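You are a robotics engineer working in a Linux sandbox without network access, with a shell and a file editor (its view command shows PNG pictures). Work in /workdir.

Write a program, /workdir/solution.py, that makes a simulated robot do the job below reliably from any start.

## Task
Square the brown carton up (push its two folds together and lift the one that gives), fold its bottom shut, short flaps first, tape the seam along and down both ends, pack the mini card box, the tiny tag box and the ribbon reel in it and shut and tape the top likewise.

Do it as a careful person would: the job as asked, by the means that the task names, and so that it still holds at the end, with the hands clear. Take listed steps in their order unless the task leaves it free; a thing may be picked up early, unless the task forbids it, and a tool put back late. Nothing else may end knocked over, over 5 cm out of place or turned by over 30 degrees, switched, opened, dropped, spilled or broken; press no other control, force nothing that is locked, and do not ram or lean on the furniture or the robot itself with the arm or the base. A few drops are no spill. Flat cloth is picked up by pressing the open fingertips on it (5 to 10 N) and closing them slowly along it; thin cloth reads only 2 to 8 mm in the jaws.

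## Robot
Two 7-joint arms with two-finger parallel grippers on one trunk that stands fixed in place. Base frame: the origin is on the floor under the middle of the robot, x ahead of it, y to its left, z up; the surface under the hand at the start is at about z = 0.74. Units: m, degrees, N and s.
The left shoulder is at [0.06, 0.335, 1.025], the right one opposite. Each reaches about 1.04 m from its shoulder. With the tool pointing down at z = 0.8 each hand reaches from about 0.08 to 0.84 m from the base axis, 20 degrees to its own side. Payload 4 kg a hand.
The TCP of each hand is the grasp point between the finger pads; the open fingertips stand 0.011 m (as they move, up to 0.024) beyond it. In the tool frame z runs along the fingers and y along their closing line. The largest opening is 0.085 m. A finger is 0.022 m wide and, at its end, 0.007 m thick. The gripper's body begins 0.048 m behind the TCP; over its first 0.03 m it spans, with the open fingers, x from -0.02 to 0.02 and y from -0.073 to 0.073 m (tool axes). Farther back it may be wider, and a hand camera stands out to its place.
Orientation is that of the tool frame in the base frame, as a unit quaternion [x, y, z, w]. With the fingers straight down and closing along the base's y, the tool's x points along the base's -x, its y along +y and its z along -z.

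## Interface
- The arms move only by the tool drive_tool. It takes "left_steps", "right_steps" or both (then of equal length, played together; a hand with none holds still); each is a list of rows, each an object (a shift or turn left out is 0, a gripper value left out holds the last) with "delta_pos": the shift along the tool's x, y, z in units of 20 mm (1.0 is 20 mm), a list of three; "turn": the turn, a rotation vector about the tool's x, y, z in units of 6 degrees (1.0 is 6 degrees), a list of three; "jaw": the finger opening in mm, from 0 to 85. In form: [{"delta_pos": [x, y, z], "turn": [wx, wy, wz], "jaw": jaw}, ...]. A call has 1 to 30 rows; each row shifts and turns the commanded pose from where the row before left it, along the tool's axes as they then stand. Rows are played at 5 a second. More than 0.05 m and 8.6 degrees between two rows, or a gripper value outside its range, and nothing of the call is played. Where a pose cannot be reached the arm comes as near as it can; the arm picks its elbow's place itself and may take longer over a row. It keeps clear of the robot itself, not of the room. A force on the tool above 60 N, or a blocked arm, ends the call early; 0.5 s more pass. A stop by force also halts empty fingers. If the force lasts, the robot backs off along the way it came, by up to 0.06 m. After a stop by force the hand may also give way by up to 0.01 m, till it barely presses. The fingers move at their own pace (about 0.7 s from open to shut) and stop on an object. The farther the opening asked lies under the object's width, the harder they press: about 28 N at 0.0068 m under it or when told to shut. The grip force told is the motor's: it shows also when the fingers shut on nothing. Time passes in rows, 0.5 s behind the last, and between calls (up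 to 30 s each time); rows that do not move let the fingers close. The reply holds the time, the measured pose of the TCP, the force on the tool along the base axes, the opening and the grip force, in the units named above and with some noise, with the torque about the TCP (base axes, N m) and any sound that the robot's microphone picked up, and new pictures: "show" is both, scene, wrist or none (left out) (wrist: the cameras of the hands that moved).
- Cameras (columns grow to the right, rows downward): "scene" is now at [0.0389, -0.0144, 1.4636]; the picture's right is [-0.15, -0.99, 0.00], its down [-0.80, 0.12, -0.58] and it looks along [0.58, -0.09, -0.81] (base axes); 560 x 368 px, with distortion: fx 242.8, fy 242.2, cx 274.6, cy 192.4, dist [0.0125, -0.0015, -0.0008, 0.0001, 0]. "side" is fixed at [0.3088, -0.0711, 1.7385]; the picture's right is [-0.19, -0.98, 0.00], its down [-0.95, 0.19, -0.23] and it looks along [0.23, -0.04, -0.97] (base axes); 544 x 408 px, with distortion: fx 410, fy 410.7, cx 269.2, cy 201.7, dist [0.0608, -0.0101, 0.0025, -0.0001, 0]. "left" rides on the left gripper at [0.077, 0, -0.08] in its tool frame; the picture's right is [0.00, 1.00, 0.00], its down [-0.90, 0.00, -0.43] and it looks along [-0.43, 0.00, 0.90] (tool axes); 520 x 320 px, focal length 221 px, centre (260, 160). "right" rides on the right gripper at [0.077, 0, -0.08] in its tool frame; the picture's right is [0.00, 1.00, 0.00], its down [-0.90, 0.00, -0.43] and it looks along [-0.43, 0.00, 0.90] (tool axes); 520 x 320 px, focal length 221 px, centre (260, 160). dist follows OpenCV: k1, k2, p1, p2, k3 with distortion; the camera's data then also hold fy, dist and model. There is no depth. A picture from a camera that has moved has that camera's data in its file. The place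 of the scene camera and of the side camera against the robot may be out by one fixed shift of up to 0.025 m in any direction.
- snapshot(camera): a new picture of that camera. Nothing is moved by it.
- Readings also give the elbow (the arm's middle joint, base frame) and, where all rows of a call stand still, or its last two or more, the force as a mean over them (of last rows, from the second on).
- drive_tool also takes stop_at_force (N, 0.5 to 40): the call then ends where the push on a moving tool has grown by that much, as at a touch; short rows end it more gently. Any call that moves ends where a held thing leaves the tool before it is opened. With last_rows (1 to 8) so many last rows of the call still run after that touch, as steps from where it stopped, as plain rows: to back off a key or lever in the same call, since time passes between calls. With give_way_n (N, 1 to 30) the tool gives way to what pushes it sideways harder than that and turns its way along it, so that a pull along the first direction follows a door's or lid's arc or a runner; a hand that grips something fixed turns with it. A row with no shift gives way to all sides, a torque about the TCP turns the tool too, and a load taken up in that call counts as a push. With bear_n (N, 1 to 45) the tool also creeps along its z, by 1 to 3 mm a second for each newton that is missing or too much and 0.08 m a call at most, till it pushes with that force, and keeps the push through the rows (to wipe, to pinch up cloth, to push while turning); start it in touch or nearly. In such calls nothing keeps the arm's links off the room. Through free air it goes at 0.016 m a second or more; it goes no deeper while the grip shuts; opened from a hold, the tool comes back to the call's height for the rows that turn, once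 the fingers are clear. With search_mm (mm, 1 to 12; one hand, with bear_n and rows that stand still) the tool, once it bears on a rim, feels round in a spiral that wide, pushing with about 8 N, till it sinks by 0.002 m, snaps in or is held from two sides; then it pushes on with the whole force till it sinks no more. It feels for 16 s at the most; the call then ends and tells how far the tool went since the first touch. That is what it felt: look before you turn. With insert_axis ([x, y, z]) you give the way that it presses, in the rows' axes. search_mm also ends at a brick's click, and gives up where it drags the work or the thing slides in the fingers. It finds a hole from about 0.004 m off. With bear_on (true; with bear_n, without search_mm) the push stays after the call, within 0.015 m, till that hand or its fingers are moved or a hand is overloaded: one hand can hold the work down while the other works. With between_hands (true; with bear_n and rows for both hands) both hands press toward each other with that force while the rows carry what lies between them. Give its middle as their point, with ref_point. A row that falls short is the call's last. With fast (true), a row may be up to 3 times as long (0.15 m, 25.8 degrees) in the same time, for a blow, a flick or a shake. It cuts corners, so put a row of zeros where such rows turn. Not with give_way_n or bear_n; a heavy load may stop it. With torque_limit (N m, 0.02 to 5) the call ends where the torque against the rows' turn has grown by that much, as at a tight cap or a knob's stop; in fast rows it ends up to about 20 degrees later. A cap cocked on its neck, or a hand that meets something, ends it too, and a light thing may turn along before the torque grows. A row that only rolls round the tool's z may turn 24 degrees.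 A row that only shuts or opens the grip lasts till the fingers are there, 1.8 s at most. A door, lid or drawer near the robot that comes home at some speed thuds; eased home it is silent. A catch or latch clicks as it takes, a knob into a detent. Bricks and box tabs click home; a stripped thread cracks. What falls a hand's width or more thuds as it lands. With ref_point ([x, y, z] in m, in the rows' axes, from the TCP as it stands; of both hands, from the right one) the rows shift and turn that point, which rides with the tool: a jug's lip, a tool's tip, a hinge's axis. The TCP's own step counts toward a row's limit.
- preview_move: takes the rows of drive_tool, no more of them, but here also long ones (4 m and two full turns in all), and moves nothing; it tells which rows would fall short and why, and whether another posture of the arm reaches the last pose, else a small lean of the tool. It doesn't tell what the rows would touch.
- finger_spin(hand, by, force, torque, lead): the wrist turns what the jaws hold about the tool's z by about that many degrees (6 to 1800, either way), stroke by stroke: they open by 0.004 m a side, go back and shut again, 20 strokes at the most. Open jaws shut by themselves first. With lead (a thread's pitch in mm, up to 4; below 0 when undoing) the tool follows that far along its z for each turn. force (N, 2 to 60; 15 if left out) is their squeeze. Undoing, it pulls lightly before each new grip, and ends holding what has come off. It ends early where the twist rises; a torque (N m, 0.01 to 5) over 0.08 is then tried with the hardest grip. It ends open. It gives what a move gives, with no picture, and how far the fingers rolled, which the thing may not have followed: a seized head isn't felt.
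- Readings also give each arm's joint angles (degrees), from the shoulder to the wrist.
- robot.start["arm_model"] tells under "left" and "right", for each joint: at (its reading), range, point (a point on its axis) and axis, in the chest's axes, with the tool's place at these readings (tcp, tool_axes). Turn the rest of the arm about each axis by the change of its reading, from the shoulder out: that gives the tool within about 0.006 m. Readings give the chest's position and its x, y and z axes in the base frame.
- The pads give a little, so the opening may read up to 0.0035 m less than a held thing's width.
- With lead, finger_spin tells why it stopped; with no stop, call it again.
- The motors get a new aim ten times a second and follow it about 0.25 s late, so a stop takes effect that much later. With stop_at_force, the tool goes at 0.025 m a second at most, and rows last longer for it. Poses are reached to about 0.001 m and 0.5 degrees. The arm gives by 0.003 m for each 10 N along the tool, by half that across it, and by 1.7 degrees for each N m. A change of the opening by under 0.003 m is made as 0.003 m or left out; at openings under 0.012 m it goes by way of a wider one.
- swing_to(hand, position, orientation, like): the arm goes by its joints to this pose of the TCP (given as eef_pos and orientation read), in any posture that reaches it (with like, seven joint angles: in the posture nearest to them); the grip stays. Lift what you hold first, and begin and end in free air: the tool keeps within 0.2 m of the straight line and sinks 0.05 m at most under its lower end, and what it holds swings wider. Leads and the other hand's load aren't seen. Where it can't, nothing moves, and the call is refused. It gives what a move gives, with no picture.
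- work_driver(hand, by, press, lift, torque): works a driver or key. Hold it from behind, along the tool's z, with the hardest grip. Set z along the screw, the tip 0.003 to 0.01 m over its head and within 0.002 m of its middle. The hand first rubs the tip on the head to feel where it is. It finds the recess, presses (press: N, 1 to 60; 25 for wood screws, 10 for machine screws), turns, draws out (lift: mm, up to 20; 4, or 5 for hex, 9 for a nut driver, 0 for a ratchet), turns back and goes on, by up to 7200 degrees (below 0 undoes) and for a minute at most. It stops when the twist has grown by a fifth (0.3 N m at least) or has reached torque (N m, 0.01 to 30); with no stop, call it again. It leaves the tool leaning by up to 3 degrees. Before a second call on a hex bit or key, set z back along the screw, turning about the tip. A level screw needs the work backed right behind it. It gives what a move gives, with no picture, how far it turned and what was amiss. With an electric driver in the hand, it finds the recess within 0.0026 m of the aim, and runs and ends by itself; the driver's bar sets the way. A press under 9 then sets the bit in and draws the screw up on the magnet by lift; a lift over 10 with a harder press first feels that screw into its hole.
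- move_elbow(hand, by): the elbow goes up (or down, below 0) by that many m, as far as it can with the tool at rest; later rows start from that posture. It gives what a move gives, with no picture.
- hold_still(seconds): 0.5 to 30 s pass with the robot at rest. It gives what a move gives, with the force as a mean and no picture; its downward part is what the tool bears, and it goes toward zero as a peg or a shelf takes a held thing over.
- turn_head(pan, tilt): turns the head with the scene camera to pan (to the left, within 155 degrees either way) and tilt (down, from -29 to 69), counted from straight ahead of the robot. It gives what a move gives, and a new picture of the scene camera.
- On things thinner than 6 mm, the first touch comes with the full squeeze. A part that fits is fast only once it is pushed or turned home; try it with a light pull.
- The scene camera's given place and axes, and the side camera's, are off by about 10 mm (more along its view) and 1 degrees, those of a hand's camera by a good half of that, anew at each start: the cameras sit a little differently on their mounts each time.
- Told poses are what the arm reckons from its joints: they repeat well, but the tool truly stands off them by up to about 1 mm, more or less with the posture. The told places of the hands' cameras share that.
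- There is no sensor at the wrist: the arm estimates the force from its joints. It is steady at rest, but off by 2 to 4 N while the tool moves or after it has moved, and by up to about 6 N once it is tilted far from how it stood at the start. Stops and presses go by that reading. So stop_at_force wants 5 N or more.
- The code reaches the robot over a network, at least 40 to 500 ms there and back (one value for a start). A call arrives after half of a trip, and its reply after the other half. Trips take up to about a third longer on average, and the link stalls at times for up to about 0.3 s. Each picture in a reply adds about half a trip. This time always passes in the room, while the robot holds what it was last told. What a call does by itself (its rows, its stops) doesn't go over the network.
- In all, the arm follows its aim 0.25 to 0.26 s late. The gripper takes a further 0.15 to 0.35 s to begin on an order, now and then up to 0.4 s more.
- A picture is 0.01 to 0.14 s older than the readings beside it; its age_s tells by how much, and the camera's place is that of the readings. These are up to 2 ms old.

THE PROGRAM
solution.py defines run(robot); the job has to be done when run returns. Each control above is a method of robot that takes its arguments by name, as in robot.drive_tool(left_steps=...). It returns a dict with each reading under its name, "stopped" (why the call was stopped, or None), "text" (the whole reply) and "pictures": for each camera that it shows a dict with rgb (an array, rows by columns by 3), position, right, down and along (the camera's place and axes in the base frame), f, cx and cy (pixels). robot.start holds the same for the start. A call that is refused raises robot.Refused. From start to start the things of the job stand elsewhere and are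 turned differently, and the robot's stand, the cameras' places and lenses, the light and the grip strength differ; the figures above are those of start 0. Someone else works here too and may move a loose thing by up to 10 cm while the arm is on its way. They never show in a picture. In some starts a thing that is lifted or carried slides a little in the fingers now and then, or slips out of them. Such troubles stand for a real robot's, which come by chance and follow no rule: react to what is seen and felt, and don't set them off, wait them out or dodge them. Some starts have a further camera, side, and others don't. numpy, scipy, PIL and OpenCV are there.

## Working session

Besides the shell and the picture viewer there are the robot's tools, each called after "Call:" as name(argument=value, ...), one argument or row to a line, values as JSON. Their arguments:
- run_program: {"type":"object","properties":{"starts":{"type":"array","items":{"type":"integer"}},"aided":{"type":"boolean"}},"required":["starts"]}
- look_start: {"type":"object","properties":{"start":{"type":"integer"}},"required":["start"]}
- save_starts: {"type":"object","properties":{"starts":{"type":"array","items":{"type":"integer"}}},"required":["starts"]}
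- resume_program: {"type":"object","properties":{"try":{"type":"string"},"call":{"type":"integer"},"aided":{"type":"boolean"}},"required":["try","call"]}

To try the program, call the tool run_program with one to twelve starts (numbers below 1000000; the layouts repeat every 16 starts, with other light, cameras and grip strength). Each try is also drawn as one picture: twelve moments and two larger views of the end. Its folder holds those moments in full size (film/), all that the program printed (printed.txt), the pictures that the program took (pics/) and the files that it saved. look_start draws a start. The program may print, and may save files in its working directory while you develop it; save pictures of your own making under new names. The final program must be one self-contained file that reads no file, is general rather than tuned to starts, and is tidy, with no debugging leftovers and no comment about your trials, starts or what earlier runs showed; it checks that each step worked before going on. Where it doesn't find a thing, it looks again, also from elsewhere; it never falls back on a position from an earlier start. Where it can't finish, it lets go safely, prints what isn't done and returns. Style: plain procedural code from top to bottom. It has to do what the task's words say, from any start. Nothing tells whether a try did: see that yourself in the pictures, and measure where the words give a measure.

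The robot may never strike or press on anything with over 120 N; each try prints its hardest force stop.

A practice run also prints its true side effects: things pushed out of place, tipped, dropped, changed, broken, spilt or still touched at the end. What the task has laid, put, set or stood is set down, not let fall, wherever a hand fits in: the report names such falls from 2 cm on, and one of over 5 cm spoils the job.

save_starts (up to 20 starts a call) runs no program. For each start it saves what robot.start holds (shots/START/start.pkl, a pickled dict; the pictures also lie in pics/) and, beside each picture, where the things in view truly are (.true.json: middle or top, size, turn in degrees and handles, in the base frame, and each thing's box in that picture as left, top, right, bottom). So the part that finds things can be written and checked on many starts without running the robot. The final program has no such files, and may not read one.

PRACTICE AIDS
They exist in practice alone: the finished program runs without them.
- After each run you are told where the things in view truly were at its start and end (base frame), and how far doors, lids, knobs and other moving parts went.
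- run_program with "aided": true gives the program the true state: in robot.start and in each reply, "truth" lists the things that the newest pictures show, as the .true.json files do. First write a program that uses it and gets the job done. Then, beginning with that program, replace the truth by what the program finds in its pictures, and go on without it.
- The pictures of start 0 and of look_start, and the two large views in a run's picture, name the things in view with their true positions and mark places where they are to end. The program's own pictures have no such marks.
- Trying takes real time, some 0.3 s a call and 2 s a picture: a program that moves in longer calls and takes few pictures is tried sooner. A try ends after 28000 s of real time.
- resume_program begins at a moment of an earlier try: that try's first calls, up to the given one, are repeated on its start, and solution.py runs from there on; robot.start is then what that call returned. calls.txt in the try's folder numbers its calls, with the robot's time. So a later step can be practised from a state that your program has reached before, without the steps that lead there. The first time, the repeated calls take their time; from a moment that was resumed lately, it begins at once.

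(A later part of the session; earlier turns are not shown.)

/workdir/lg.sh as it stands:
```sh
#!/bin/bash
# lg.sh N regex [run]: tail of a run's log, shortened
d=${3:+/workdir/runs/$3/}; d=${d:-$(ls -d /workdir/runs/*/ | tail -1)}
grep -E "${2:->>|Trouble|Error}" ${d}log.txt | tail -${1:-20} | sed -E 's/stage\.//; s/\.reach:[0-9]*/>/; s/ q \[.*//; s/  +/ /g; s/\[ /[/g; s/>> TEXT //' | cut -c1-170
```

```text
truly, at the start (base frame, m): brown carton middle [0.41, -0.111, 0.742], turned -85.0 degrees; mini card box middle [0.454, 0.067, 0.756], turned 16.0 degrees; brown carton inside top [0.371, -0.114, 0.811], turned -85.0 degrees; tiny tag box middle [0.328, 0.102, 0.754], turned 166.0 degrees; ribbon reel middle [0.526, 0.162, 0.753], turned -142.0 degrees; brown carton back top flap middle [0.503, -0.237, 0.75], turned to 0.0 degrees (shut 90.0, open 0.0); brown carton back wall middle [0.423, -0.245, 0.75], turned to 178.0 degrees (shut 90.0, open 0.0); red tape gun middle [0.411, -0.478, 0.769], turned -19.0 degrees; brown carton back bottom flap middle [0.344, -0.252, 0.75], turned to 0.0 degrees (shut 90.0, open 0.0); brown carton front top flap middle [0.49, -0.103, 0.742], turned to 0.0 degrees (shut 90.0, open 0.0); brown carton left top flap middle [0.484, -0.076, 0.748], turned to 0.0 degrees (shut 90.0, open 0.0); carton leaflet middle [0.699, -0.041, 0.873], turned -94.0 degrees; brown carton left wall middle [0.408, -0.083, 0.748], turned to 2.0 degrees (shut 90.0, open 0.0); brown carton front bottom flap middle [0.331, -0.118, 0.742], turned to 0.0 degrees (shut 90.0, open 0.0); brown carton left bottom flap middle [0.332, -0.09, 0.748], turned to 0.0 degrees (shut 90.0, open 0.0)
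truly, at the end (base frame, m): brown carton middle [0.419, -0.055, 0.854], turned -152.0 degrees; mini card box middle [0.454, 0.067, 0.756], turned 16.0 degrees; brown carton inside top [0.452, -0.116, 0.894], turned -152.0 degrees; tiny tag box middle [0.328, 0.102, 0.754], turned 166.0 degrees; ribbon reel middle [0.526, 0.162, 0.753], turned -142.0 degrees; red tape gun middle [0.504, -0.435, 0.789], turned 176.0 degrees; yellow t-shirt middle [0.614, -0.717, 0.777], its own corners (two of the hem, then the upper outer ends) [[0.628, -0.765, 0.745], [0.568, -0.748, 0.746], [0.527, -0.719, 0.745], [0.627, -0.682, 0.746]], the middle of its top edge [0.568, -0.735, 0.791], 18% lying open; brown carton front bottom flap middle [0.432, -0.079, 0.92], turned to 53.1 degrees (shut 90.0, open 0.0); t-shirt basket middle [0.602, -0.72, 0.772], turned 0.0 degrees
truly, parts that move: brown carton back top flap turns from 90 (shut) to 0 (open) degrees: 0 at the start, 0 to 2.2 on the way, -0 at the end; brown carton back wall turns from 90 (shut) to 0 (open) degrees: 178 at the start, 45 to 178 on the way, 90.7 at the end; brown carton back bottom flap turns from 90 (shut) to 0 (open) degrees: 0 at the start, -0.4 to 90.4 on the way, 53.2 at the end; brown carton front top flap turns from 90 (shut) to 0 (open) degrees: 0 at the start, 0 to 3 on the way, 1.6 at the end; brown carton left top flap turns from 90 (shut) to 0 (open) degrees: 0 at the start, 0 to 0 on the way, -0 at the end; brown carton left wall turns from 90 (shut) to 0 (open) degrees: 2 at the start, 2 to 135 on the way, 89.3 at the end; brown carton front bottom flap turns from 90 (shut) to 0 (open) degrees: 0 at the start, -1.5 to 90.4 on the way, 53.1 at the end; brown carton left bottom flap turns from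 90 (shut) to 0 (open) degrees: 0 at the start, 0 to 138.5 on the way, 87.3 at the end
tape_seam: forced drop
tape_seam: the fingers didn't close on the tape gun
tape_seam: the fingers didn't close on the tape gun
tape_seam: the fingers didn't close on the tape gun
tape_seam: the fingers didn't close on the tape gun
Given up: tape_seam failed 5 times. Not done: shut and tape its bottom, pack the three things, shut and tape its top.

start 8: the program ran to its end; ended at 1494 s after 485 calls; force stops 0; side effects: none; picture: runs/053_start8/film.png
truly, at the start (base frame, m): brown carton middle [0.427, 0.005, 0.742], turned -97.0 degrees; mini card box middle [0.566, 0.17, 0.756], turned -73.0 degrees; brown carton inside top [0.388, 0.01, 0.811], turned -97.0 degrees; tiny tag box middle [0.295, 0.215, 0.754], turned 57.0 degrees; ribbon reel middle [0.29, 0.118, 0.753], turned -162.0 degrees; brown carton back wall middle [0.411, -0.129, 0.75], turned to 178.0 degrees (shut 90.0, open 0.0); brown carton back top flap middle [0.49, -0.138, 0.75], turned to 0.0 degrees (shut 90.0, open 0.0); brown carton front top flap middle [0.506, -0.005, 0.742], turned to 0.0 degrees (shut 90.0, open 0.0); brown carton left wall middle [0.43, 0.032, 0.748], turned to 2.0 degrees (shut 90.0, open 0.0); brown carton left top flap middle [0.506, 0.023, 0.748], turned to 0.0 degrees (shut 90.0, open 0.0); brown carton back bottom flap middle [0.331, -0.119, 0.75], turned to 0.0 degrees (shut 90.0, open 0.0); brown carton front bottom flap middle [0.347, 0.015, 0.742], turned to 0.0 degrees (shut 90.0, open 0.0); brown carton left bottom flap middle [0.355, 0.042, 0.748], turned to 0.0 degrees (shut 90.0, open 0.0); red tape gun middle [0.497, -0.329, 0.769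], turned 17.0 degrees; carton leaflet middle [0.82, -0.035, 0.873], turned -78.0 degrees
truly, at the end (base frame, m): brown carton middle [0.426, -0.072, 0.787], turned 34.0 degrees; mini card box middle [0.526, -0.095, 0.763], turned -53.0 degrees; brown carton inside top [0.466, -0.129, 0.748], turned 34.0 degrees; tiny tag box middle [0.418, -0.172, 0.761], turned 127.0 degrees; ribbon reel middle [0.473, -0.136, 0.757], turned -82.0 degrees; brown carton front top flap middle [0.419, -0.061, 0.865], turned to -22.0 degrees (shut 90.0, open 0.0)
truly, parts that move: brown carton back wall turns from 90 (shut) to 0 (open) degrees: 178 at the start, 45 to 178 on the way, 92.6 at the end; brown carton back top flap turns from 90 (shut) to 0 (open) degrees: 0 at the start, -50.8 to 3.5 on the way, -25.6 at the end; brown carton front top flap turns from 90 (shut) to 0 (open) degrees: 0 at the start, -44.6 to 2.9 on the way, -22 at the end; brown carton left wall turns from 90 (shut) to 0 (open) degrees: 2 at the start, 2 to 135 on the way, 87.4 at the end; brown carton left top flap turns from 90 (shut) to 0 (open) degrees: 0 at the start, 0 to 0 on the way, -0 at the end; brown carton back bottom flap turns from 90 (shut) to 0 (open) degrees: 0 at the start, -2 to 90.6 on the way, 90.2 at the end; brown carton front bottom flap turns from 90 (shut) to 0 (open) degrees: 0 at the start, -1.5 to 90.5 on the way, 90.3 at the end; brown carton left bottom flap turns from 90 (shut) to 0 (open) degrees: 0 at the start, 0 to 154.6 on the way, 90 at the end
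tape_seam: forced drop
tape_seam: forced drop
pack: forced drop
Given up: end of the test. Not done: pack the three things, shut and tape its top.

start 9: the program ran to its end; ended at 1802 s after 587 calls; force stops 0; side effects: none; picture: runs/053_start9/film.png
truly, at the start (base frame, m): brown carton middle [0.585, -0.118, 0.742], turned -74.0 degrees; mini card box middle [0.732, 0.092, 0.756], turned 111.0 degrees; brown carton inside top [0.547, -0.129, 0.811], turned -74.0 degrees; tiny tag box middle [0.433, 0.109, 0.754], turned 42.0 degrees; ribbon reel middle [0.613, 0.058, 0.753], turned 65.0 degrees; brown carton back bottom flap middle [0.545, -0.27, 0.75], turned to 0.0 degrees (shut 90.0, open 0.0); brown carton front bottom flap middle [0.508, -0.141, 0.742], turned to 0.0 degrees (shut 90.0, open 0.0); brown carton left bottom flap middle [0.504, -0.113, 0.748], turned to 0.0 degrees (shut 90.0, open 0.0); brown carton back wall middle [0.622, -0.248, 0.75], turned to 178.0 degrees (shut 90.0, open 0.0); brown carton left wall middle [0.577, -0.092, 0.748], turned to 2.0 degrees (shut 90.0, open 0.0); brown carton back top flap middle [0.699, -0.226, 0.75], turned to 0.0 degrees (shut 90.0, open 0.0); brown carton left top flap middle [0.65, -0.071, 0.748], turned to 0.0 degrees (shut 90.0, open 0.0); brown carton front top flap middle [0.662, -0.096, 0.742], turned to 0.0 degrees (shut 90.0, open 0.0); red tape gun middle [0.559, -0.508, 0.769], turned 15.0 degrees; carton leaflet middle [0.88, -0.256, 0.873], turned -92.0 degrees
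truly, at the end (base frame, m): brown carton middle [0.472, -0.138, 0.787], turned 25.0 degrees; mini card box middle [0.568, -0.176, 0.763], turned 118.0 degrees; brown carton inside top [0.502, -0.201, 0.748], turned 25.0 degrees; tiny tag box middle [0.444, -0.236, 0.761], turned 118.0 degrees; ribbon reel middle [0.541, -0.086, 0.91], turned 58.0 degrees; red tape gun middle [0.561, -0.508, 0.769], turned 16.0 degrees; brown carton left top flap middle [0.417, -0.241, 0.864], turned to -0.0 degrees (shut 90.0, open 0.0); brown carton back top flap middle [0.543, -0.275, 0.864], turned to -25.8 degrees (shut 90.0, open 0.0)
truly, parts that move: brown carton back bottom flap turns from 90 (shut) to 0 (open) degrees: 0 at the start, -2.9 to 90.5 on the way, 90 at the end; brown carton front bottom flap turns from 90 (shut) to 0 (open) degrees: 0 at the start, -1.5 to 90.5 on the way, 90.3 at the end; brown carton left bottom flap turns from 90 (shut) to 0 (open) degrees: 0 at the start, 0 to 150.5 on the way, 89.9 at the end; brown carton back wall turns from 90 (shut) to 0 (open) degrees: 178 at the start, 45 to 178 on the way, 92.7 at the end; brown carton left wall turns from 90 (shut) to 0 (open) degrees: 2 at the start, 2 to 135 on the way, 87.3 at the end; brown carton back top flap turns from 90 (shut) to 0 (open) degrees: 0 at the start, -50.7 to 4 on the way, -25.8 at the end; brown carton left top flap turns from 90 (shut) to 0 (open) degrees: 0 at the start, 0 to 0 on the way, -0 at the end; brown carton front top flap turns from 90 (shut) to 0 (open) degrees: 0 at the start, -44.8 to 2.9 on the way, -22.4 at the end
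tape_seam: forced drop
tape_seam: forced drop
pack: the tiny tag box has slipped out of the fingers
pack: forced drop
pack: the ribbon reel has been moved
pack: the ribbon reel has been moved
pack: the ribbon reel has been moved
pack: the ribbon reel has been moved
Given up: pack failed 5 times. Not done: pack the three things, shut and tape its top.

start 10: the program ran to its end; ended at 793 s after 237 calls; force stops 0; side effects: none; picture: runs/053_start10/film.png
truly, at the start (base frame, m): brown carton middle [0.35, -0.141, 0.742], turned -105.0 degrees; mini card box middle [0.457, 0.054, 0.756], turned 99.0 degrees; brown carton inside top [0.311, -0.131, 0.811], turned -105.0 degrees; tiny tag box middle [0.327, 0.035, 0.754], turned 113.0 degrees; ribbon reel middle [0.627, 0.103, 0.753], turned 5.0 degrees; carton leaflet middle [0.702, -0.2, 0.873], turned -85.0 degrees; brown carton back top flap middle [0.393, -0.291, 0.75], turned to 0.0 degrees (shut 90.0, open 0.0); brown carton front top flap middle [0.427, -0.161, 0.742], turned to 0.0 degrees (shut 90.0, open 0.0); brown carton left top flap middle [0.43, -0.133, 0.748], turned to 0.0 degrees (shut 90.0, open 0.0); red tape gun middle [0.402, -0.506, 0.769], turned 13.0 degrees; brown carton back wall middle [0.316, -0.271, 0.75], turned to 178.0 degrees (shut 90.0, open 0.0); brown carton left wall middle [0.357, -0.114, 0.748], turned to 2.0 degrees (shut 90.0, open 0.0); brown carton left bottom flap middle [0.283, -0.095, 0.748], turned to 0.0 degrees (shut 90.0, open 0.0); brown carton back bottom flap middle [0.238, -0.251, 0.75], turned to 0.0 degrees (shut 90.0, open 0.0); brown carton front bottom flap middle [0.272, -0.121, 0.742], turned to 0.0 degrees (shut 90.0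, open 0.0)
truly, at the end (base frame, m): brown carton middle [0.392, -0.073, 0.854], turned -149.0 degrees; mini card box middle [0.457, 0.054, 0.756], turned 99.0 degrees; brown carton inside top [0.428, -0.133, 0.894], turned -149.0 degrees; tiny tag box middle [0.327, 0.035, 0.754], turned 113.0 degrees; ribbon reel middle [0.627, 0.103, 0.753], turned 5.0 degrees; red tape gun middle [0.404, -0.51, 0.769], turned 14.0 degrees; yellow t-shirt middle [0.614, -0.767, 0.777], its own corners (two of the hem, then the upper outer ends) [[0.628, -0.816, 0.745], [0.568, -0.798, 0.746], [0.527, -0.769, 0.745], [0.627, -0.732, 0.746]], the middle of its top edge [0.568, -0.785, 0.791], 18% lying open; t-shirt basket middle [0.602, -0.77, 0.772], turned 0.0 degrees; brown carton front bottom flap middle [0.41, -0.103, 0.899], turned to 90.4 degrees (shut 90.0, open 0.0)
truly, parts that move: brown carton back top flap turns from 90 (shut) to 0 (open) degrees: 0 at the start, -0.4 to 3.8 on the way, 0.9 at the end; brown carton front top flap turns from 90 (shut) to 0 (open) degrees: 0 at the start, -1.5 to 2.5 on the way, 0.8 at the end; brown carton left top flap turns from 90 (shut) to 0 (open) degrees: 0 at the start, 0 to 0 on the way, -0 at the end; brown carton back wall turns from 90 (shut) to 0 (open) degrees: 178 at the start, 45 to 178 on the way, 92.5 at the end; brown carton left wall turns from 90 (shut) to 0 (open) degrees: 2 at the start, 2 to 135 on the way, 87.5 at the end; brown carton left bottom flap turns from 90 (shut) to 0 (open) degrees: 0 at the start, 0 to 149.2 on the way, 90.3 at the end; brown carton back bottom flap turns from 90 (shut) to 0 (open) degrees: 0 at the start, -1.1 to 90.4 on the way, 90.2 at the end; brown carton front bottom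 flap turns from 90 (shut) to 0 (open) degrees: 0 at the start, -1.5 to 90.4 on the way, 90.4 at the end
turn_over: the left arm can't reach its work
turn_over: the left arm can't reach its work
turn_over: the left arm can't reach its work
turn_over: the left arm can't reach its work
turn_over: the left arm can't reach its work
Given up: turn_over failed 5 times. Not done: pack the three things, shut and tape its top.

start 15: the program ran to its end; ended at 1417 s after 458 calls; force stops 0; side effects: none; picture: runs/053_start15/film.png
truly, at the start (base frame, m): brown carton middle [0.502, -0.161, 0.742], turned -112.0 degrees; mini card box middle [0.484, 0.086, 0.756], turned 90.0 degrees; brown carton inside top [0.465, -0.146, 0.811], turned -112.0 degrees; tiny tag box middle [0.373, 0.076, 0.754], turned -65.0 degrees; ribbon reel middle [0.676, 0.113, 0.753], turned 144.0 degrees; brown carton back wall middle [0.45, -0.286, 0.75], turned to 178.0 degrees (shut 90.0, open 0.0); brown carton back top flap middle [0.524, -0.316, 0.75], turned to 0.0 degrees (shut 90.0, open 0.0); brown carton back bottom flap middle [0.376, -0.255, 0.75], turned to 0.0 degrees (shut 90.0, open 0.0); brown carton left wall middle [0.512, -0.135, 0.748], turned to 2.0 degrees (shut 90.0, open 0.0); brown carton front top flap middle [0.576, -0.191, 0.742], turned to 0.0 degrees (shut 90.0, open 0.0); brown carton left top flap middle [0.583, -0.164, 0.748], turned to 0.0 degrees (shut 90.0, open 0.0); brown carton front bottom flap middle [0.428, -0.13, 0.742], turned to 0.0 degrees (shut 90.0, open 0.0); brown carton left bottom flap middle [0.442, -0.106, 0.748], turned to 0.0 degrees (shut 90.0, open 0.0); red tape gun middle [0.485, -0.491, 0.769],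 turned -8.0 degrees; carton leaflet middle [0.865, -0.207, 0.873], turned -73.0 degrees
truly, at the end (base frame, m): brown carton middle [0.462, -0.143, 0.787], turned 26.0 degrees; mini card box middle [0.555, -0.184, 0.763], turned 116.0 degrees; brown carton inside top [0.492, -0.205, 0.748], turned 26.0 degrees; tiny tag box middle [0.437, -0.24, 0.761], turned -62.0 degrees; ribbon reel middle [0.496, -0.212, 0.756], turned 126.0 degrees; red tape gun middle [0.491, -0.488, 0.769], turned -7.0 degrees
truly, parts that move: brown carton back wall turns from 90 (shut) to 0 (open) degrees: 178 at the start, 45 to 178 on the way, 91.5 at the end; brown carton back top flap turns from 90 (shut) to 0 (open) degrees: 0 at the start, -50.8 to 90.3 on the way, 90.2 at the end; brown carton back bottom flap turns from 90 (shut) to 0 (open) degrees: 0 at the start, -0.2 to 90.4 on the way, 90 at the end; brown carton left wall turns from 90 (shut) to 0 (open) degrees: 2 at the start, 2 to 135 on the way, 88.5 at the end; brown carton front top flap turns from 90 (shut) to 0 (open) degrees: 0 at the start, -44.4 to 90.4 on the way, 90.4 at the end; brown carton left top flap turns from 90 (shut) to 0 (open) degrees: 0 at the start, 0 to 140.8 on the way, 90 at the end; brown carton front bottom flap turns from 90 (shut) to 0 (open) degrees: 0 at the start, -1.5 to 90.4 on the way, 90 at the end; brown carton left bottom flap turns from 90 (shut) to 0 (open) degrees: 0 at the start, 0 to 142 on the way, 89.7 at the end
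```

```bash
cd /workdir; for s in 0 1 3 4 5 6 7 8 9; do echo "== $s"; ./lg.sh 60 'DROP|turn_gun|turned|!!!|>> #[0-9]* tape gun' 053_start$s | grep -v '^ #' | awk '/DROP/{f=1} f' | head -24 | cut -c1-130; done
```

```text
== 0
>> DROP #255 back 0.6 [0.518 -0.513 0.975] -> [0.471, -0.414, 0.789] y-33 t90
>> !!! #255 tape_seam: forced drop
>> == #262 t825 return_gun
>> #264 tape gun s0.22 m0.94 [0.469 -0.414] y327 r[-91. -23.] e [-2 0] 0
>> #269 tape gun s0.30 m0.98 [0.472 -0.416] y326 r[-93. -21.] e [1 -2] -1
>> #269 turn_gun [0.472 -0.416] 326 [-93. -21.]
>> turned True [0.54 -0.52] 365
>> #288 tape gun s0.36 m0.71 [0.547 -0.534] y349 r[0. 0.] e [2 -1] 1
>> #306 tape gun s0.36 m0.67 [0.543 -0.521] y6 r[0. 0.] e [2 -1] 1
>> DROP #365 mini 0.45 [0.542 0.115 0.989] -> [0.543, 0.175, 0.756] y-25 t0
>> !!! #365 pack: forced drop
>> !!! #456 Given up: end of the test. Not done: pack the three things, shut and tape its top.
== 1
>> DROP #247 back 0.3 [0.51 -0.458 0.993] -> [0.436, -0.32, 0.767] y11 t176
>> !!! #247 tape_seam: forced drop
>> == #254 t893 return_gun
>> #256 tape gun s0.35 m0.93 [0.437 -0.321] y10 r[179. -4.] e [1 -1] -1
>> #261 tape gun s0.27 m0.72 [0.437 -0.319] y11 r[182. -6.] e [1 1] -0
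>> #261 turn_gun [0.437 -0.319] 11 [182. -6.]
>> turned True [0.541 -0.458] -25
>> #276 tape gun s0.34 m0.69 [0.539 -0.455] y338 r[-92. 50.] e [0 -2] 0
>> #281 tape gun s0.30 m0.80 [0.539 -0.454] y339 r[-90. 49.] e [0 -1] 1
>> #281 turn_gun [0.539 -0.454] 339 [-90. 49.]
>> turned True [0.541 -0.458] 365
>> #291 tape gun s0.36 m0.72 [0.52 -0.484] y351 r[0. 0.] e [2 -1] 1
>> #309 tape gun s0.36 m0.67 [0.543 -0.461] y336 r[0. 0.] e [2 -1] -0
>> DROP #388 tiny 0.5 [0.41 -0.128 0.967] -> [0.309, -0.141, 0.014] y-20 t0
>> !!! #388 pack: forced drop
>> !!! #414 pack: the tiny tag box is nowhere to be seen
>> !!! #439 pack: the tiny tag box is nowhere to be seen
>> !!! #464 pack: the tiny tag box is nowhere to be seen
>> !!! #490 pack: the tiny tag box is nowhere to be seen
>> !!! #490 Given up: pack failed 5 times. Not done: pack the three things, shut and tape its top.
== 3
>> DROP #192 go 0.25 [0.44 -0.419 1.128] -> [0.527, -0.479, 0.969] y84 t93
>> !!! #192 tape_seam: forced drop
>> #202 tape gun s0.34 m0.87 [0.586 -0.326] y193 r[0. 0.] e [-3 1] 0
>> #207 tape gun s0.28 m0.52 [0.587 -0.325] y193 r[0. 0.] e [-2 2] 0
>> #207 turn_gun [0.587 -0.325] 193 [0. 0.]
>> turned True [0.512 -0.479] 360
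>> #226 tape gun s0.37 m0.70 [0.511 -0.478] y0 r[0. 0.] e [1 1] 0
>> DROP #285 back 0.8 [0.496 -0.493 0.969] -> [0.449, -0.514, 0.769] y-2 t0
>> !!! #285 tape_seam: forced drop
>> == #292 t904 return_gun
>> #294 tape gun s0.36 m0.86 [0.45 -0.514] y-1 r[0. 0.] e [1 0] 1
>> #299 tape gun s0.39 m0.79 [0.45 -0.513] y359 r[0. 0.] e [1 1] 1
>> #315 tape gun s0.37 m0.69 [0.509 -0.479] y1 r[0. 0.] e [0 0] 1
>> DROP #435 ribbon 0.5 [0.576 -0.022 0.959] -> [0.584, -0.016, 0.753] y4 t0
>> !!! #435 pack: forced drop
>> !!! #465 pack: the ribbon reel has slipped out of the fingers
>> !!! #510 pack: the carton has been moved
>> !!! #562 Given up: end of the test. Not done: pack the three things, shut and tape its top.
== 4
>> DROP #179 leave 0.3 [0.445 -0.508 0.975] -> [0.4, -0.535, 0.769] y-7 t0
>> !!! #179 tape_seam: forced drop
>> #186 tape gun s0.39 m0.89 [0.402 -0.534] y354 r[0. 0.] e [2 1] 1
>> DROP #208 go 0.1 [0.428 -0.448 1.106] -> [0.438, -0.488, 0.972] y-62 t88
>> !!! #208 tape_seam: forced drop
>> #217 tape gun s0.38 m0.78 [0.594 -0.335] y188 r[0. 0.] e [156 153] 70
>> #222 tape gun s0.32 m0.67 [0.596 -0.334] y188 r[0. 0.] e [1 2] 1
>> #222 turn_gun [0.596 -0.334] 188 [0. 0.]
>> turned True [0.49 -0.51] 23
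>> #237 tape gun s0.39 m0.71 [0.492 -0.508] y24 r[0. 0.] e [3 2] 1
>> #298 tape gun s0.40 m0.73 [0.454 -0.504] y24 r[0. 0.] e [3 1] 0
>> == #304 t926 return_gun
>> DROP #356 mini 0.65 [0.509 0.12 1.056] -> [0.505, 0.126, 0.756] y21 t0
>> !!! #356 pack: forced drop
>> !!! #455 Given up: end of the test. Not done: pack the three things, shut and tape its top.
== 5
>> DROP #174 leave 0.7 [0.51 -0.48 1.004] -> [0.531, -0.422, 0.767] y23 t176
>> !!! #174 tape_seam: forced drop
>> #181 tape gun s0.15 None ?
>> #187 tape gun s0.40 m0.81 [0.533 -0.422] y22 r[178. -4.] e [2 0] -1
>> #187 turn_gun [0.533 -0.422] 22 [178. -4.]
>> turned True [0.554 -0.501] -16
>> #199 tape gun s0.22 m0.71 [0.584 -0.506] y349 r[-97. 28.] e [32 -9] 2
>> #204 tape gun s0.26 m0.78 [0.552 -0.497] y348 r[-91. 48.] e [0 0] 1
>> #204 turn_gun [0.552 -0.497] 348 [-91. 48.]
>> !!! #211 tape_seam: the fingers didn't close on the tape gun
>> #220 tape gun s0.22 m0.79 [0.574 -0.505] y352 r[-96. -19.] e [22 -8] 5
>> #225 tape gun s0.26 m0.78 [0.552 -0.498] y348 r[-91. 48.] e [0 -1] 1
>> #225 turn_gun [0.552 -0.498] 348 [-91. 48.]
>> !!! #232 tape_seam: the fingers didn't close on the tape gun
>> #241 tape gun s0.23 m0.70 [0.583 -0.506] y350 r[-97. 27.] e [31 -9] 2
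>> #246 tape gun s0.27 m0.78 [0.552 -0.498] y348 r[-91. 48.] e [0 -1] -0
>> #246 turn_gun [0.552 -0.498] 348 [-91. 48.]
>> !!! #253 tape_seam: the fingers didn't close on the tape gun
>> #261 tape gun s0.23 m0.80 [0.585 -0.507] y351 r[-95. -7.] e [33 -10] 4
>> #266 tape gun s0.25 m0.79 [0.553 -0.497] y348 r[-90. 49.] e [1 0] 1
>> #266 turn_gun [0.553 -0.497] 348 [-90. 49.]
>> !!! #273 tape_seam: the fingers didn't close on the tape gun
>> !!! #273 Given up: tape_seam failed 5 times. Not done: shut and tape its bottom, pack the three things, shut and tape its top.
== 6
>> DROP #179 leave 0.15 [0.582 -0.541 0.969] -> [0.519, -0.432, 0.789] y-7 t90
>> !!! #179 tape_seam: forced drop
>> #186 tape gun s0.28 m0.98 [0.52 -0.426] y356 r[-81. -19.] e [1 6] 3
>> #192 tape gun s0.31 m0.97 [0.52 -0.435] y353 r[-96. -21.] e [1 -3] -0
>> #192 turn_gun [0.52 -0.435] 353 [-96. -21.]
>> !!! #201 tape_seam: the fingers didn't close on the tape gun
>> #212 tape gun s0.28 m0.97 [0.521 -0.426] y356 r[-81. -20.] e [2 7] 2
>> #217 tape gun s0.33 m0.95 [0.521 -0.432] y354 r[-90. -21.] e [2 1] 0
>> #217 turn_gun [0.521 -0.432] 354 [-90. -21.]
>> turned True [0.613 -0.534] 358
>> #235 tape gun s0.40 m0.75 [0.613 -0.543] y339 r[0. 0.] e [1 0] 0
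>> !!! #255 tape_seam: the tape gun has slipped out of the fingers
>> #264 tape gun s0.20 None ?
>> #269 tape gun s0.29 m0.81 [0.415 -0.415] y179 r[-91. 48.] e [1 0] 0
>> #269 turn_gun [0.415 -0.415] 179 [-91. 48.]
>> !!! #274 tape_seam: the fingers didn't close on the tape gun
>> #281 tape gun s0.22 m0.99 [0.415 -0.417] y177 r[-92. 49.] e [1 -2] -2
>> #286 tape gun s0.29 m0.81 [0.415 -0.415] y178 r[-92. 50.] e [1 0] -1
>> #286 turn_gun [0.415 -0.415] 178 [-92. 50.]
>> turned True [0.613 -0.534] -2
>> #300 tape gun s0.39 m0.74 [0.592 -0.551] y346 r[0. 0.] e [1 0] 0
>> DROP #359 return 0.9 [0.51 -0.48 1.03] -> [0.317, -0.296, 0.983] y23 t90
>> !!! #359 tape_seam: forced drop
>> !!! #359 Given up: tape_seam failed 5 times. Not done: shut and tape its bottom, pack the three things, shut and tape its top.
== 7
>> DROP #174 go 0.4 [0.464 -0.298 1.139] -> [0.44, -0.488, 0.971] y-71 t88
>> !!! #174 tape_seam: forced drop
>> #184 tape gun s0.12 None ?
>> #189 tape gun s0.34 m0.82 [0.639 -0.286] y155 r[87. -5.] e [-3 3] -1
>> #189 turn_gun [0.639 -0.286] 155 [87. -5.]
>> turned False [0.639 -0.286] 155
>> #195 tape gun s0.36 m0.99 [0.504 -0.434] y173 r[-98. -14.] e [0 4] -2
>> #201 tape gun s0.34 m0.89 [0.502 -0.435] y175 r[-96. -21.] e [-2 3] -0
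>> #201 turn_gun [0.502 -0.435] 175 [-96. -21.]
>> !!! #208 tape_seam: the fingers didn't close on the tape gun
>> #217 tape gun s0.38 m0.99 [0.503 -0.433] y174 r[-100. -16.] e [-1 4] -1
>> #222 tape gun s0.35 m0.89 [0.502 -0.434] y175 r[-96. -21.] e [-2 3] -0
>> #222 turn_gun [0.502 -0.434] 175 [-96. -21.]
>> !!! #227 tape_seam: the fingers didn't close on the tape gun
>> #235 tape gun s0.38 m0.99 [0.503 -0.433] y174 r[-100. -15.] e [-1 4] -1
>> #240 tape gun s0.36 m0.89 [0.502 -0.434] y175 r[-97. -21.] e [-2 3] -0
>> #240 turn_gun [0.502 -0.434] 175 [-97. -21.]
>> !!! #245 tape_seam: the fingers didn't close on the tape gun
>> #252 tape gun s0.38 m0.99 [0.503 -0.432] y174 r[-100. -15.] e [-1 4] -1
>> #257 tape gun s0.33 m0.89 [0.497 -0.432] y175 r[-96. -20.] e [-7 4] 0
>> #257 turn_gun [0.497 -0.432] 175 [-96. -20.]
>> !!! #262 tape_seam: the fingers didn't close on the tape gun
>> !!! #262 Given up: tape_seam failed 5 times. Not done: shut and tape its bottom, pack the three things, shut and tape its top.
== 8
>> DROP #281 back 0.1 [0.498 -0.44 1.014] -> [0.317, -0.399, 0.769] y-83 t0
>> !!! #281 tape_seam: forced drop
>> == #289 t957 return_gun
>> #291 tape gun s0.35 m0.90 [0.319 -0.4 ] y277 r[0. 0.] e [2 -1] 0
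>> #296 tape gun s0.28 m0.79 [0.318 -0.4 ] y277 r[0. 0.] e [1 -1] 0
>> #296 turn_gun [0.318 -0.4 ] 277 [0. 0.]
>> turned True [0.59 -0.41] 468
>> #313 tape gun s0.34 None ?
>> #318 tape gun s0.32 m0.59 [0.592 -0.409] y108 r[0. 0.] e [1 2] -0
>> #318 turn_gun [0.592 -0.409] 108 [0. 0.]
>> turned True [0.54 -0.36] 18
>> #331 tape gun s0.37 m0.50 [0.541 -0.361] y18 r[0. 0.] e [2 0] 0
>> #347 tape gun s0.35 m0.61 [0.502 -0.33 ] y19 r[0. 0.] e [2 0] 1
>> DROP #401 mini 0.2 [0.565 0.173 0.936] -> [0.566, 0.17, 0.756] y-73 t0
>> !!! #401 pack: forced drop
>> !!! #482 Given up: end of the test. Not done: pack the three things, shut and tape its top.
== 9
>> DROP #205 leave 0.8 [0.51 -0.48 1.009] -> [0.56, -0.427, 0.767] y-91 t176
>> !!! #205 tape_seam: forced drop
>> #213 tape gun s0.18 None ?
>> #219 tape gun s0.33 m0.68 [0.563 -0.427] y270 r[186. -4.] e [3 0] 1
>> #219 turn_gun [0.563 -0.427] 270 [186. -4.]
>> turned True [0.56 -0.508] 346
>> #234 tape gun s0.26 m0.80 [0.595 -0.517] y350 r[-96. -18.] e [37 -12] 5
>> #239 tape gun s0.24 m0.80 [0.557 -0.505] y346 r[-91. 50.] e [-1 0] 1
>> #239 turn_gun [0.557 -0.505] 346 [-91. 50.]
>> turned True [0.56 -0.508] 376
>> #257 tape gun s0.38 m0.67 [0.55 -0.538] y4 r[0. 0.] e [1 0] 0
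>> DROP #300 back 0.55 [0.527 -0.503 0.977] -> [0.486, -0.503, 0.769] y-30 t0
>> !!! #300 tape_seam: forced drop
>> == #307 t1076 return_gun
>> #309 tape gun s0.38 m0.75 [0.487 -0.504] y331 r[0. 0.] e [1 -1] 1
>> #314 tape gun s0.32 m0.82 [0.488 -0.502] y331 r[0. 0.] e [2 1] 1
>> #332 tape gun s0.41 m0.63 [0.562 -0.508] y17 r[0. 0.] e [1 0] 1
>> !!! #416 pack: the tiny tag box has slipped out of the fingers
>> DROP #472 ribbon 0.65 [0.509 -0.131 0.959] -> [0.53, -0.094, 0.91] y57 t1
>> !!! #472 pack: forced drop
>> !!! #499 pack: the ribbon reel has been moved
>> !!! #527 pack: the ribbon reel has been moved
>> !!! #555 pack: the ribbon reel has been moved
>> !!! #582 pack: the ribbon reel has been moved
```

```bash
cd /workdir && ./lg.sh 14 '>>' 053_start10; echo; for s in 5 6 7 1 0 9; do echo == $s; grep -E 'turn_gun.grip' runs/053_start$s/log.txt | grep -v TEXT | sed -E 's/ q \[.*//; s/  +/ /g; s/tape_seam.handy_gun.//; s/return_gun.handy_gun.//' | cut -c1-150 | head -9; done
```

```text
>> #218 t735 box inv [0.424 -0.135] y211 a87 [90 90 90 90] TAPED s0.26 d [-2 -1] 1 | e [-1 -1] 0 -0 bb=90 fb=90 lb=90 rb=90
>> == #218 t735 return_gun
>> == #218 t735 turn_over
>> !!! #218 turn_over: the left arm can't reach its work
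>> #222 t746 box inv [0.424 -0.135] y211 a87 [90 90 90 90] TAPED s0.26 d [0 0] 0 | e [-1 -1] 0 -1 bb=90 fb=90 lb=90 rb=90
>> !!! #222 turn_over: the left arm can't reach its work
>> #226 t757 box inv [0.424 -0.135] y211 a87 [90 90 90 90] TAPED s0.26 d [0 0] 0 | e [-1 -1] 0 -1 bb=90 fb=90 lb=90 rb=90
>> !!! #226 turn_over: the left arm can't reach its work
>> #230 t768 box inv [0.424 -0.135] y211 a87 [90 90 90 90] TAPED s0.25 d [0 0] 0 | e [-1 -1] 0 -1 bb=90 fb=90 lb=90 rb=90
>> !!! #230 turn_over: the left arm can't reach its work
>> #234 t779 box inv [0.424 -0.135] y211 a87 [90 90 90 90] TAPED s0.25 d [0 0] -0 | e [-1 -1] 0 -1 bb=90 fb=90 lb=90 rb=90
>> !!! #234 turn_over: the left arm can't reach its work
>> !!! #234 Given up: turn_over failed 5 times. Not done: pack the three things, shut and tape its top.
>> END real 1410 s card [0.457, 0.054, 0.756] y99 t0 | tag [0.327, 0.035, 0.754] y113 t0 | reel [0.627, 0.103, 0.753] y5 t0 | tape [0.404, -0.51, 0.769] y14 t0 bb=90 fb=9

== 5
 #190 t645 handy_gun.turn_gun.turn_gun.grip:1509 r [ 0.458 -0.435 0.772] e [ 0 -1 0] 0.2 F [0 1 1] T [0. 0.2 0.2] g41.6
 #191 t646 handy_gun.turn_gun.turn_gun.grip.set_jaws:327 r [ 0.458 -0.435 0.772] e [ 0 -1 0] 0.1 F [0 2 1] T [0.2 0.3 0.3] g22.1
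 #208 t705 handy_gun.turn_gun.turn_gun.grip:1509 r [ 0.493 -0.484 0.92 ] e [0 0 0] 0.2 F [1 0 1] T [0.2 0.4 0.1] g54.0
 #209 t706 handy_gun.turn_gun.turn_gun.grip.set_jaws:327 r [ 0.493 -0.484 0.92 ] e [0 0 0] 0.2 F [1 0 1] T [0.2 0.4 0.1] g41.6
 #211 t709 handy_gun.turn_gun.turn_gun.grip.set_jaws:327 r [ 0.493 -0.484 0.92 ] e [0 0 0] 0.2 F [1 0 1] T [0.2 0.4 0.1] g54.4
 #229 t774 handy_gun.turn_gun.turn_gun.grip:1509 r [ 0.492 -0.484 0.92 ] e [ 0 0 -1] 0.2 F [1 1 1] T [0.1 0.4 0.2] g54.4
 #230 t775 handy_gun.turn_gun.turn_gun.grip.set_jaws:327 r [ 0.492 -0.484 0.92 ] e [ 0 0 -1] 0.2 F [1 1 1] T [0.2 0.4 0.2] g41.6
 #232 t778 handy_gun.turn_gun.turn_gun.grip.set_jaws:327 r [ 0.492 -0.484 0.92 ] e [ 0 0 -1] 0.2 F [1 1 1] T [0.2 0.4 0.2] g54.4
 #250 t842 handy_gun.turn_gun.turn_gun.grip:1509 r [ 0.493 -0.483 0.92 ] e [0 1 0] 0.2 F [1 0 2] T [0.1 0.3 0.1] g54.4
== 6
 #198 t687 handy_gun.turn_gun.turn_gun.grip:1509 r [ 0.412 -0.42 0.773] e [-1 0 -1] 0.2 F [-1 0 0] T [-0.1 -0.2 -0. ] g54.8
 #199 t689 handy_gun.turn_gun.turn_gun.grip.set_jaws:327 r [ 0.412 -0.42 0.774] e [-1 0 0] 0.2 F [-1 0 0] T [ 0. -0.3 0. ] g36.0
 #201 t691 handy_gun.turn_gun.turn_gun.grip.set_jaws:327 r [ 0.412 -0.42 0.774] e [-1 0 0] 0.2 F [-1 1 -2] T [-0.2 -0.2 -0.1] g54.4
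 #223 t766 handy_gun.turn_gun.turn_gun.grip:1509 r [ 0.445 -0.424 0.779] e [ 0 0 -1] 0.2 F [-1 0 0] T [ 0.1 -0.2 -0. ] g54.4
 #224 t767 handy_gun.turn_gun.turn_gun.grip.set_jaws:327 r [ 0.445 -0.424 0.78 ] e [ 0 0 -1] 0.2 F [-2 0 2] T [0.1 0. 0. ] g34.0
 #271 t902 handy_gun.turn_gun.turn_gun.grip:1509 r [ 0.476 -0.417 0.92 ] e [0 0 0] 0.3 F [ 0 -1 0] T [ 0.1 -0. -0. ] g54.0
 #272 t903 handy_gun.turn_gun.turn_gun.grip.set_jaws:327 r [ 0.476 -0.417 0.92 ] e [1 0 0] 0.1 F [ 0 0 -1] T [ 0. -0. -0.] g40.8
 #274 t906 handy_gun.turn_gun.turn_gun.grip.set_jaws:327 r [ 0.476 -0.417 0.92 ] e [0 0 0] 0.1 F [ 0 0 -1] T [ 0. -0. -0.] g54.4
 #288 t953 handy_gun.turn_gun.turn_gun.grip:1509 r [ 0.473 -0.418 0.922] e [ 0 -1 0] 0.2 F [0 0 0] T [ 0.1 -0.1 0. ] g54.4
== 7
 #205 t738 handy_gun.turn_gun.turn_gun.grip:1509 r [ 0.577 -0.444 0.78 ] e [-1 0 -1] 0.1 F [ 0 1 -1] T [-0.1 -0.2 -0. ] g54.1
 #206 t740 handy_gun.turn_gun.turn_gun.grip.set_jaws:327 r [ 0.577 -0.444 0.78 ] e [-1 0 0] 0.3 F [ 0 2 -1] T [-0.2 -0.1 -0. ] g36.0
 #208 t743 handy_gun.turn_gun.turn_gun.grip.set_jaws:327 r [ 0.577 -0.444 0.781] e [-1 0 0] 0.1 F [ 0 2 -1] T [-0.3 -0.2 -0. ] g54.1
 #224 t796 handy_gun.turn_gun.turn_gun.grip:1509 r [ 0.578 -0.443 0.781] e [0 0 0] 0.3 F [2 0 1] T [ 0.1 0. -0.2] g54.1
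 #225 t798 handy_gun.turn_gun.turn_gun.grip.set_jaws:327 r [ 0.578 -0.444 0.78 ] e [ 0 -1 0] 0.3 F [ 2 -2 3] T [ 0.2 0.3 -0.2] g36.0
 #227 t801 handy_gun.turn_gun.turn_gun.grip.set_jaws:327 r [ 0.578 -0.443 0.78 ] e [1 0 0] 0.3 F [ 1 -1 0] T [ 0. 0.2 -0.1] g54.1
 #242 t855 handy_gun.turn_gun.turn_gun.grip:1509 r [ 0.577 -0.442 0.779] e [-1 1 -2] 0.2 F [ 1 -1 2] T [ 0. -0.2 -0. ] g54.1
 #243 t857 handy_gun.turn_gun.turn_gun.grip.set_jaws:327 r [ 0.576 -0.443 0.78 ] e [-1 0 -1] 0.5 F [ 1 -2 2] T [-0. -0.2 0. ] g36.7
 #245 t860 handy_gun.turn_gun.turn_gun.grip.set_jaws:327 r [ 0.576 -0.443 0.779] e [-1 0 -1] 0.2 F [ 0 -1 1] T [ 0.1 -0.3 -0. ] g53.6
== 1
 #176 t680 handy_gun.turn_gun.turn_gun.grip:1509 r [ 0.35 -0.353 0.771] e [-1 0 0] 0.2 F [ 0 0 -1] T [-0.1 0.1 0.2] g42.4
 #177 t682 handy_gun.turn_gun.turn_gun.grip.set_jaws:327 r [ 0.35 -0.353 0.771] e [0 0 0] 0.2 F [-1 1 -1] T [-0.3 -0.1 0.2] g22.1
 #265 t958 turn_gun.turn_gun.grip:1509 r [ 0.36 -0.316 0.772] e [0 0 0] 0.3 F [-1 1 -1] T [-0.2 -0.3 -0. ] g41.9
 #266 t960 turn_gun.turn_gun.grip.set_jaws:327 r [ 0.36 -0.316 0.772] e [0 0 0] 0.4 F [-2 0 -1] T [-0.2 -0.2 -0.1] g22.1
 #283 t1027 turn_gun.turn_gun.grip:1509 r [ 0.485 -0.433 0.922] e [0 0 0] 0.4 F [-1 0 -1] T [-0.1 -0.1 0.3] g54.1
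 #284 t1029 turn_gun.turn_gun.grip.set_jaws:327 r [ 0.485 -0.433 0.922] e [0 0 1] 0.3 F [-1 0 -1] T [-0. -0.1 0.3] g35.2
== 0
 #179 t613 handy_gun.turn_gun.turn_gun.grip:1509 r [ 0.589 -0.319 0.772] e [ 0 0 -1] 0.3 F [ 0 2 -1] T [-0.4 0.1 -0.1] g42.0
 #180 t615 handy_gun.turn_gun.turn_gun.grip.set_jaws:327 r [ 0.589 -0.319 0.772] e [0 0 0] 0.6 F [-2 2 0] T [-0.3 0. -0.3] g22.0
 #201 t679 handy_gun.turn_gun.turn_gun.grip:1509 r [ 0.485 -0.497 0.922] e [0 0 0] 0.1 F [0 2 0] T [-0.3 0.1 0. ] g54.0
 #202 t681 handy_gun.turn_gun.turn_gun.grip.set_jaws:327 r [ 0.484 -0.497 0.922] e [0 0 0] 0.1 F [0 2 0] T [-0.4 0. -0. ] g34.9
 #275 t874 turn_gun.turn_gun.grip:1509 r [ 0.382 -0.354 0.772] e [ 0 0 -1] 0.1 F [0 2 0] T [-0.3 0.1 0.1] g54.5
 #276 t876 turn_gun.turn_gun.grip.set_jaws:327 r [ 0.383 -0.354 0.772] e [0 1 0] 0.6 F [2 2 1] T [-0.2 0.1 0.2] g34.4
== 9
 #223 t842 handy_gun.turn_gun.turn_gun.grip:1509 r [ 0.579 -0.353 0.774] e [-1 -1 0] 0.2 F [0 2 0] T [-0.3 0.2 -0.1] g42.4
 #224 t844 handy_gun.turn_gun.turn_gun.grip.set_jaws:327 r [ 0.579 -0.353 0.776] e [-1 -1 2] 0.4 F [1 2 3] T [-0.4 0.7 -0.2] g22.0
 #245 t913 handy_gun.turn_gun.turn_gun.grip:1509 r [ 0.502 -0.49 0.922] e [0 0 0] 0.2 F [0 0 0] T [-0.1 0. -0.1] g53.6
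 #246 t915 handy_gun.turn_gun.turn_gun.grip.set_jaws:327 r [ 0.502 -0.491 0.923] e [0 0 0] 0.1 F [0 0 0] T [-0.1 0. -0.1] g34.0
```

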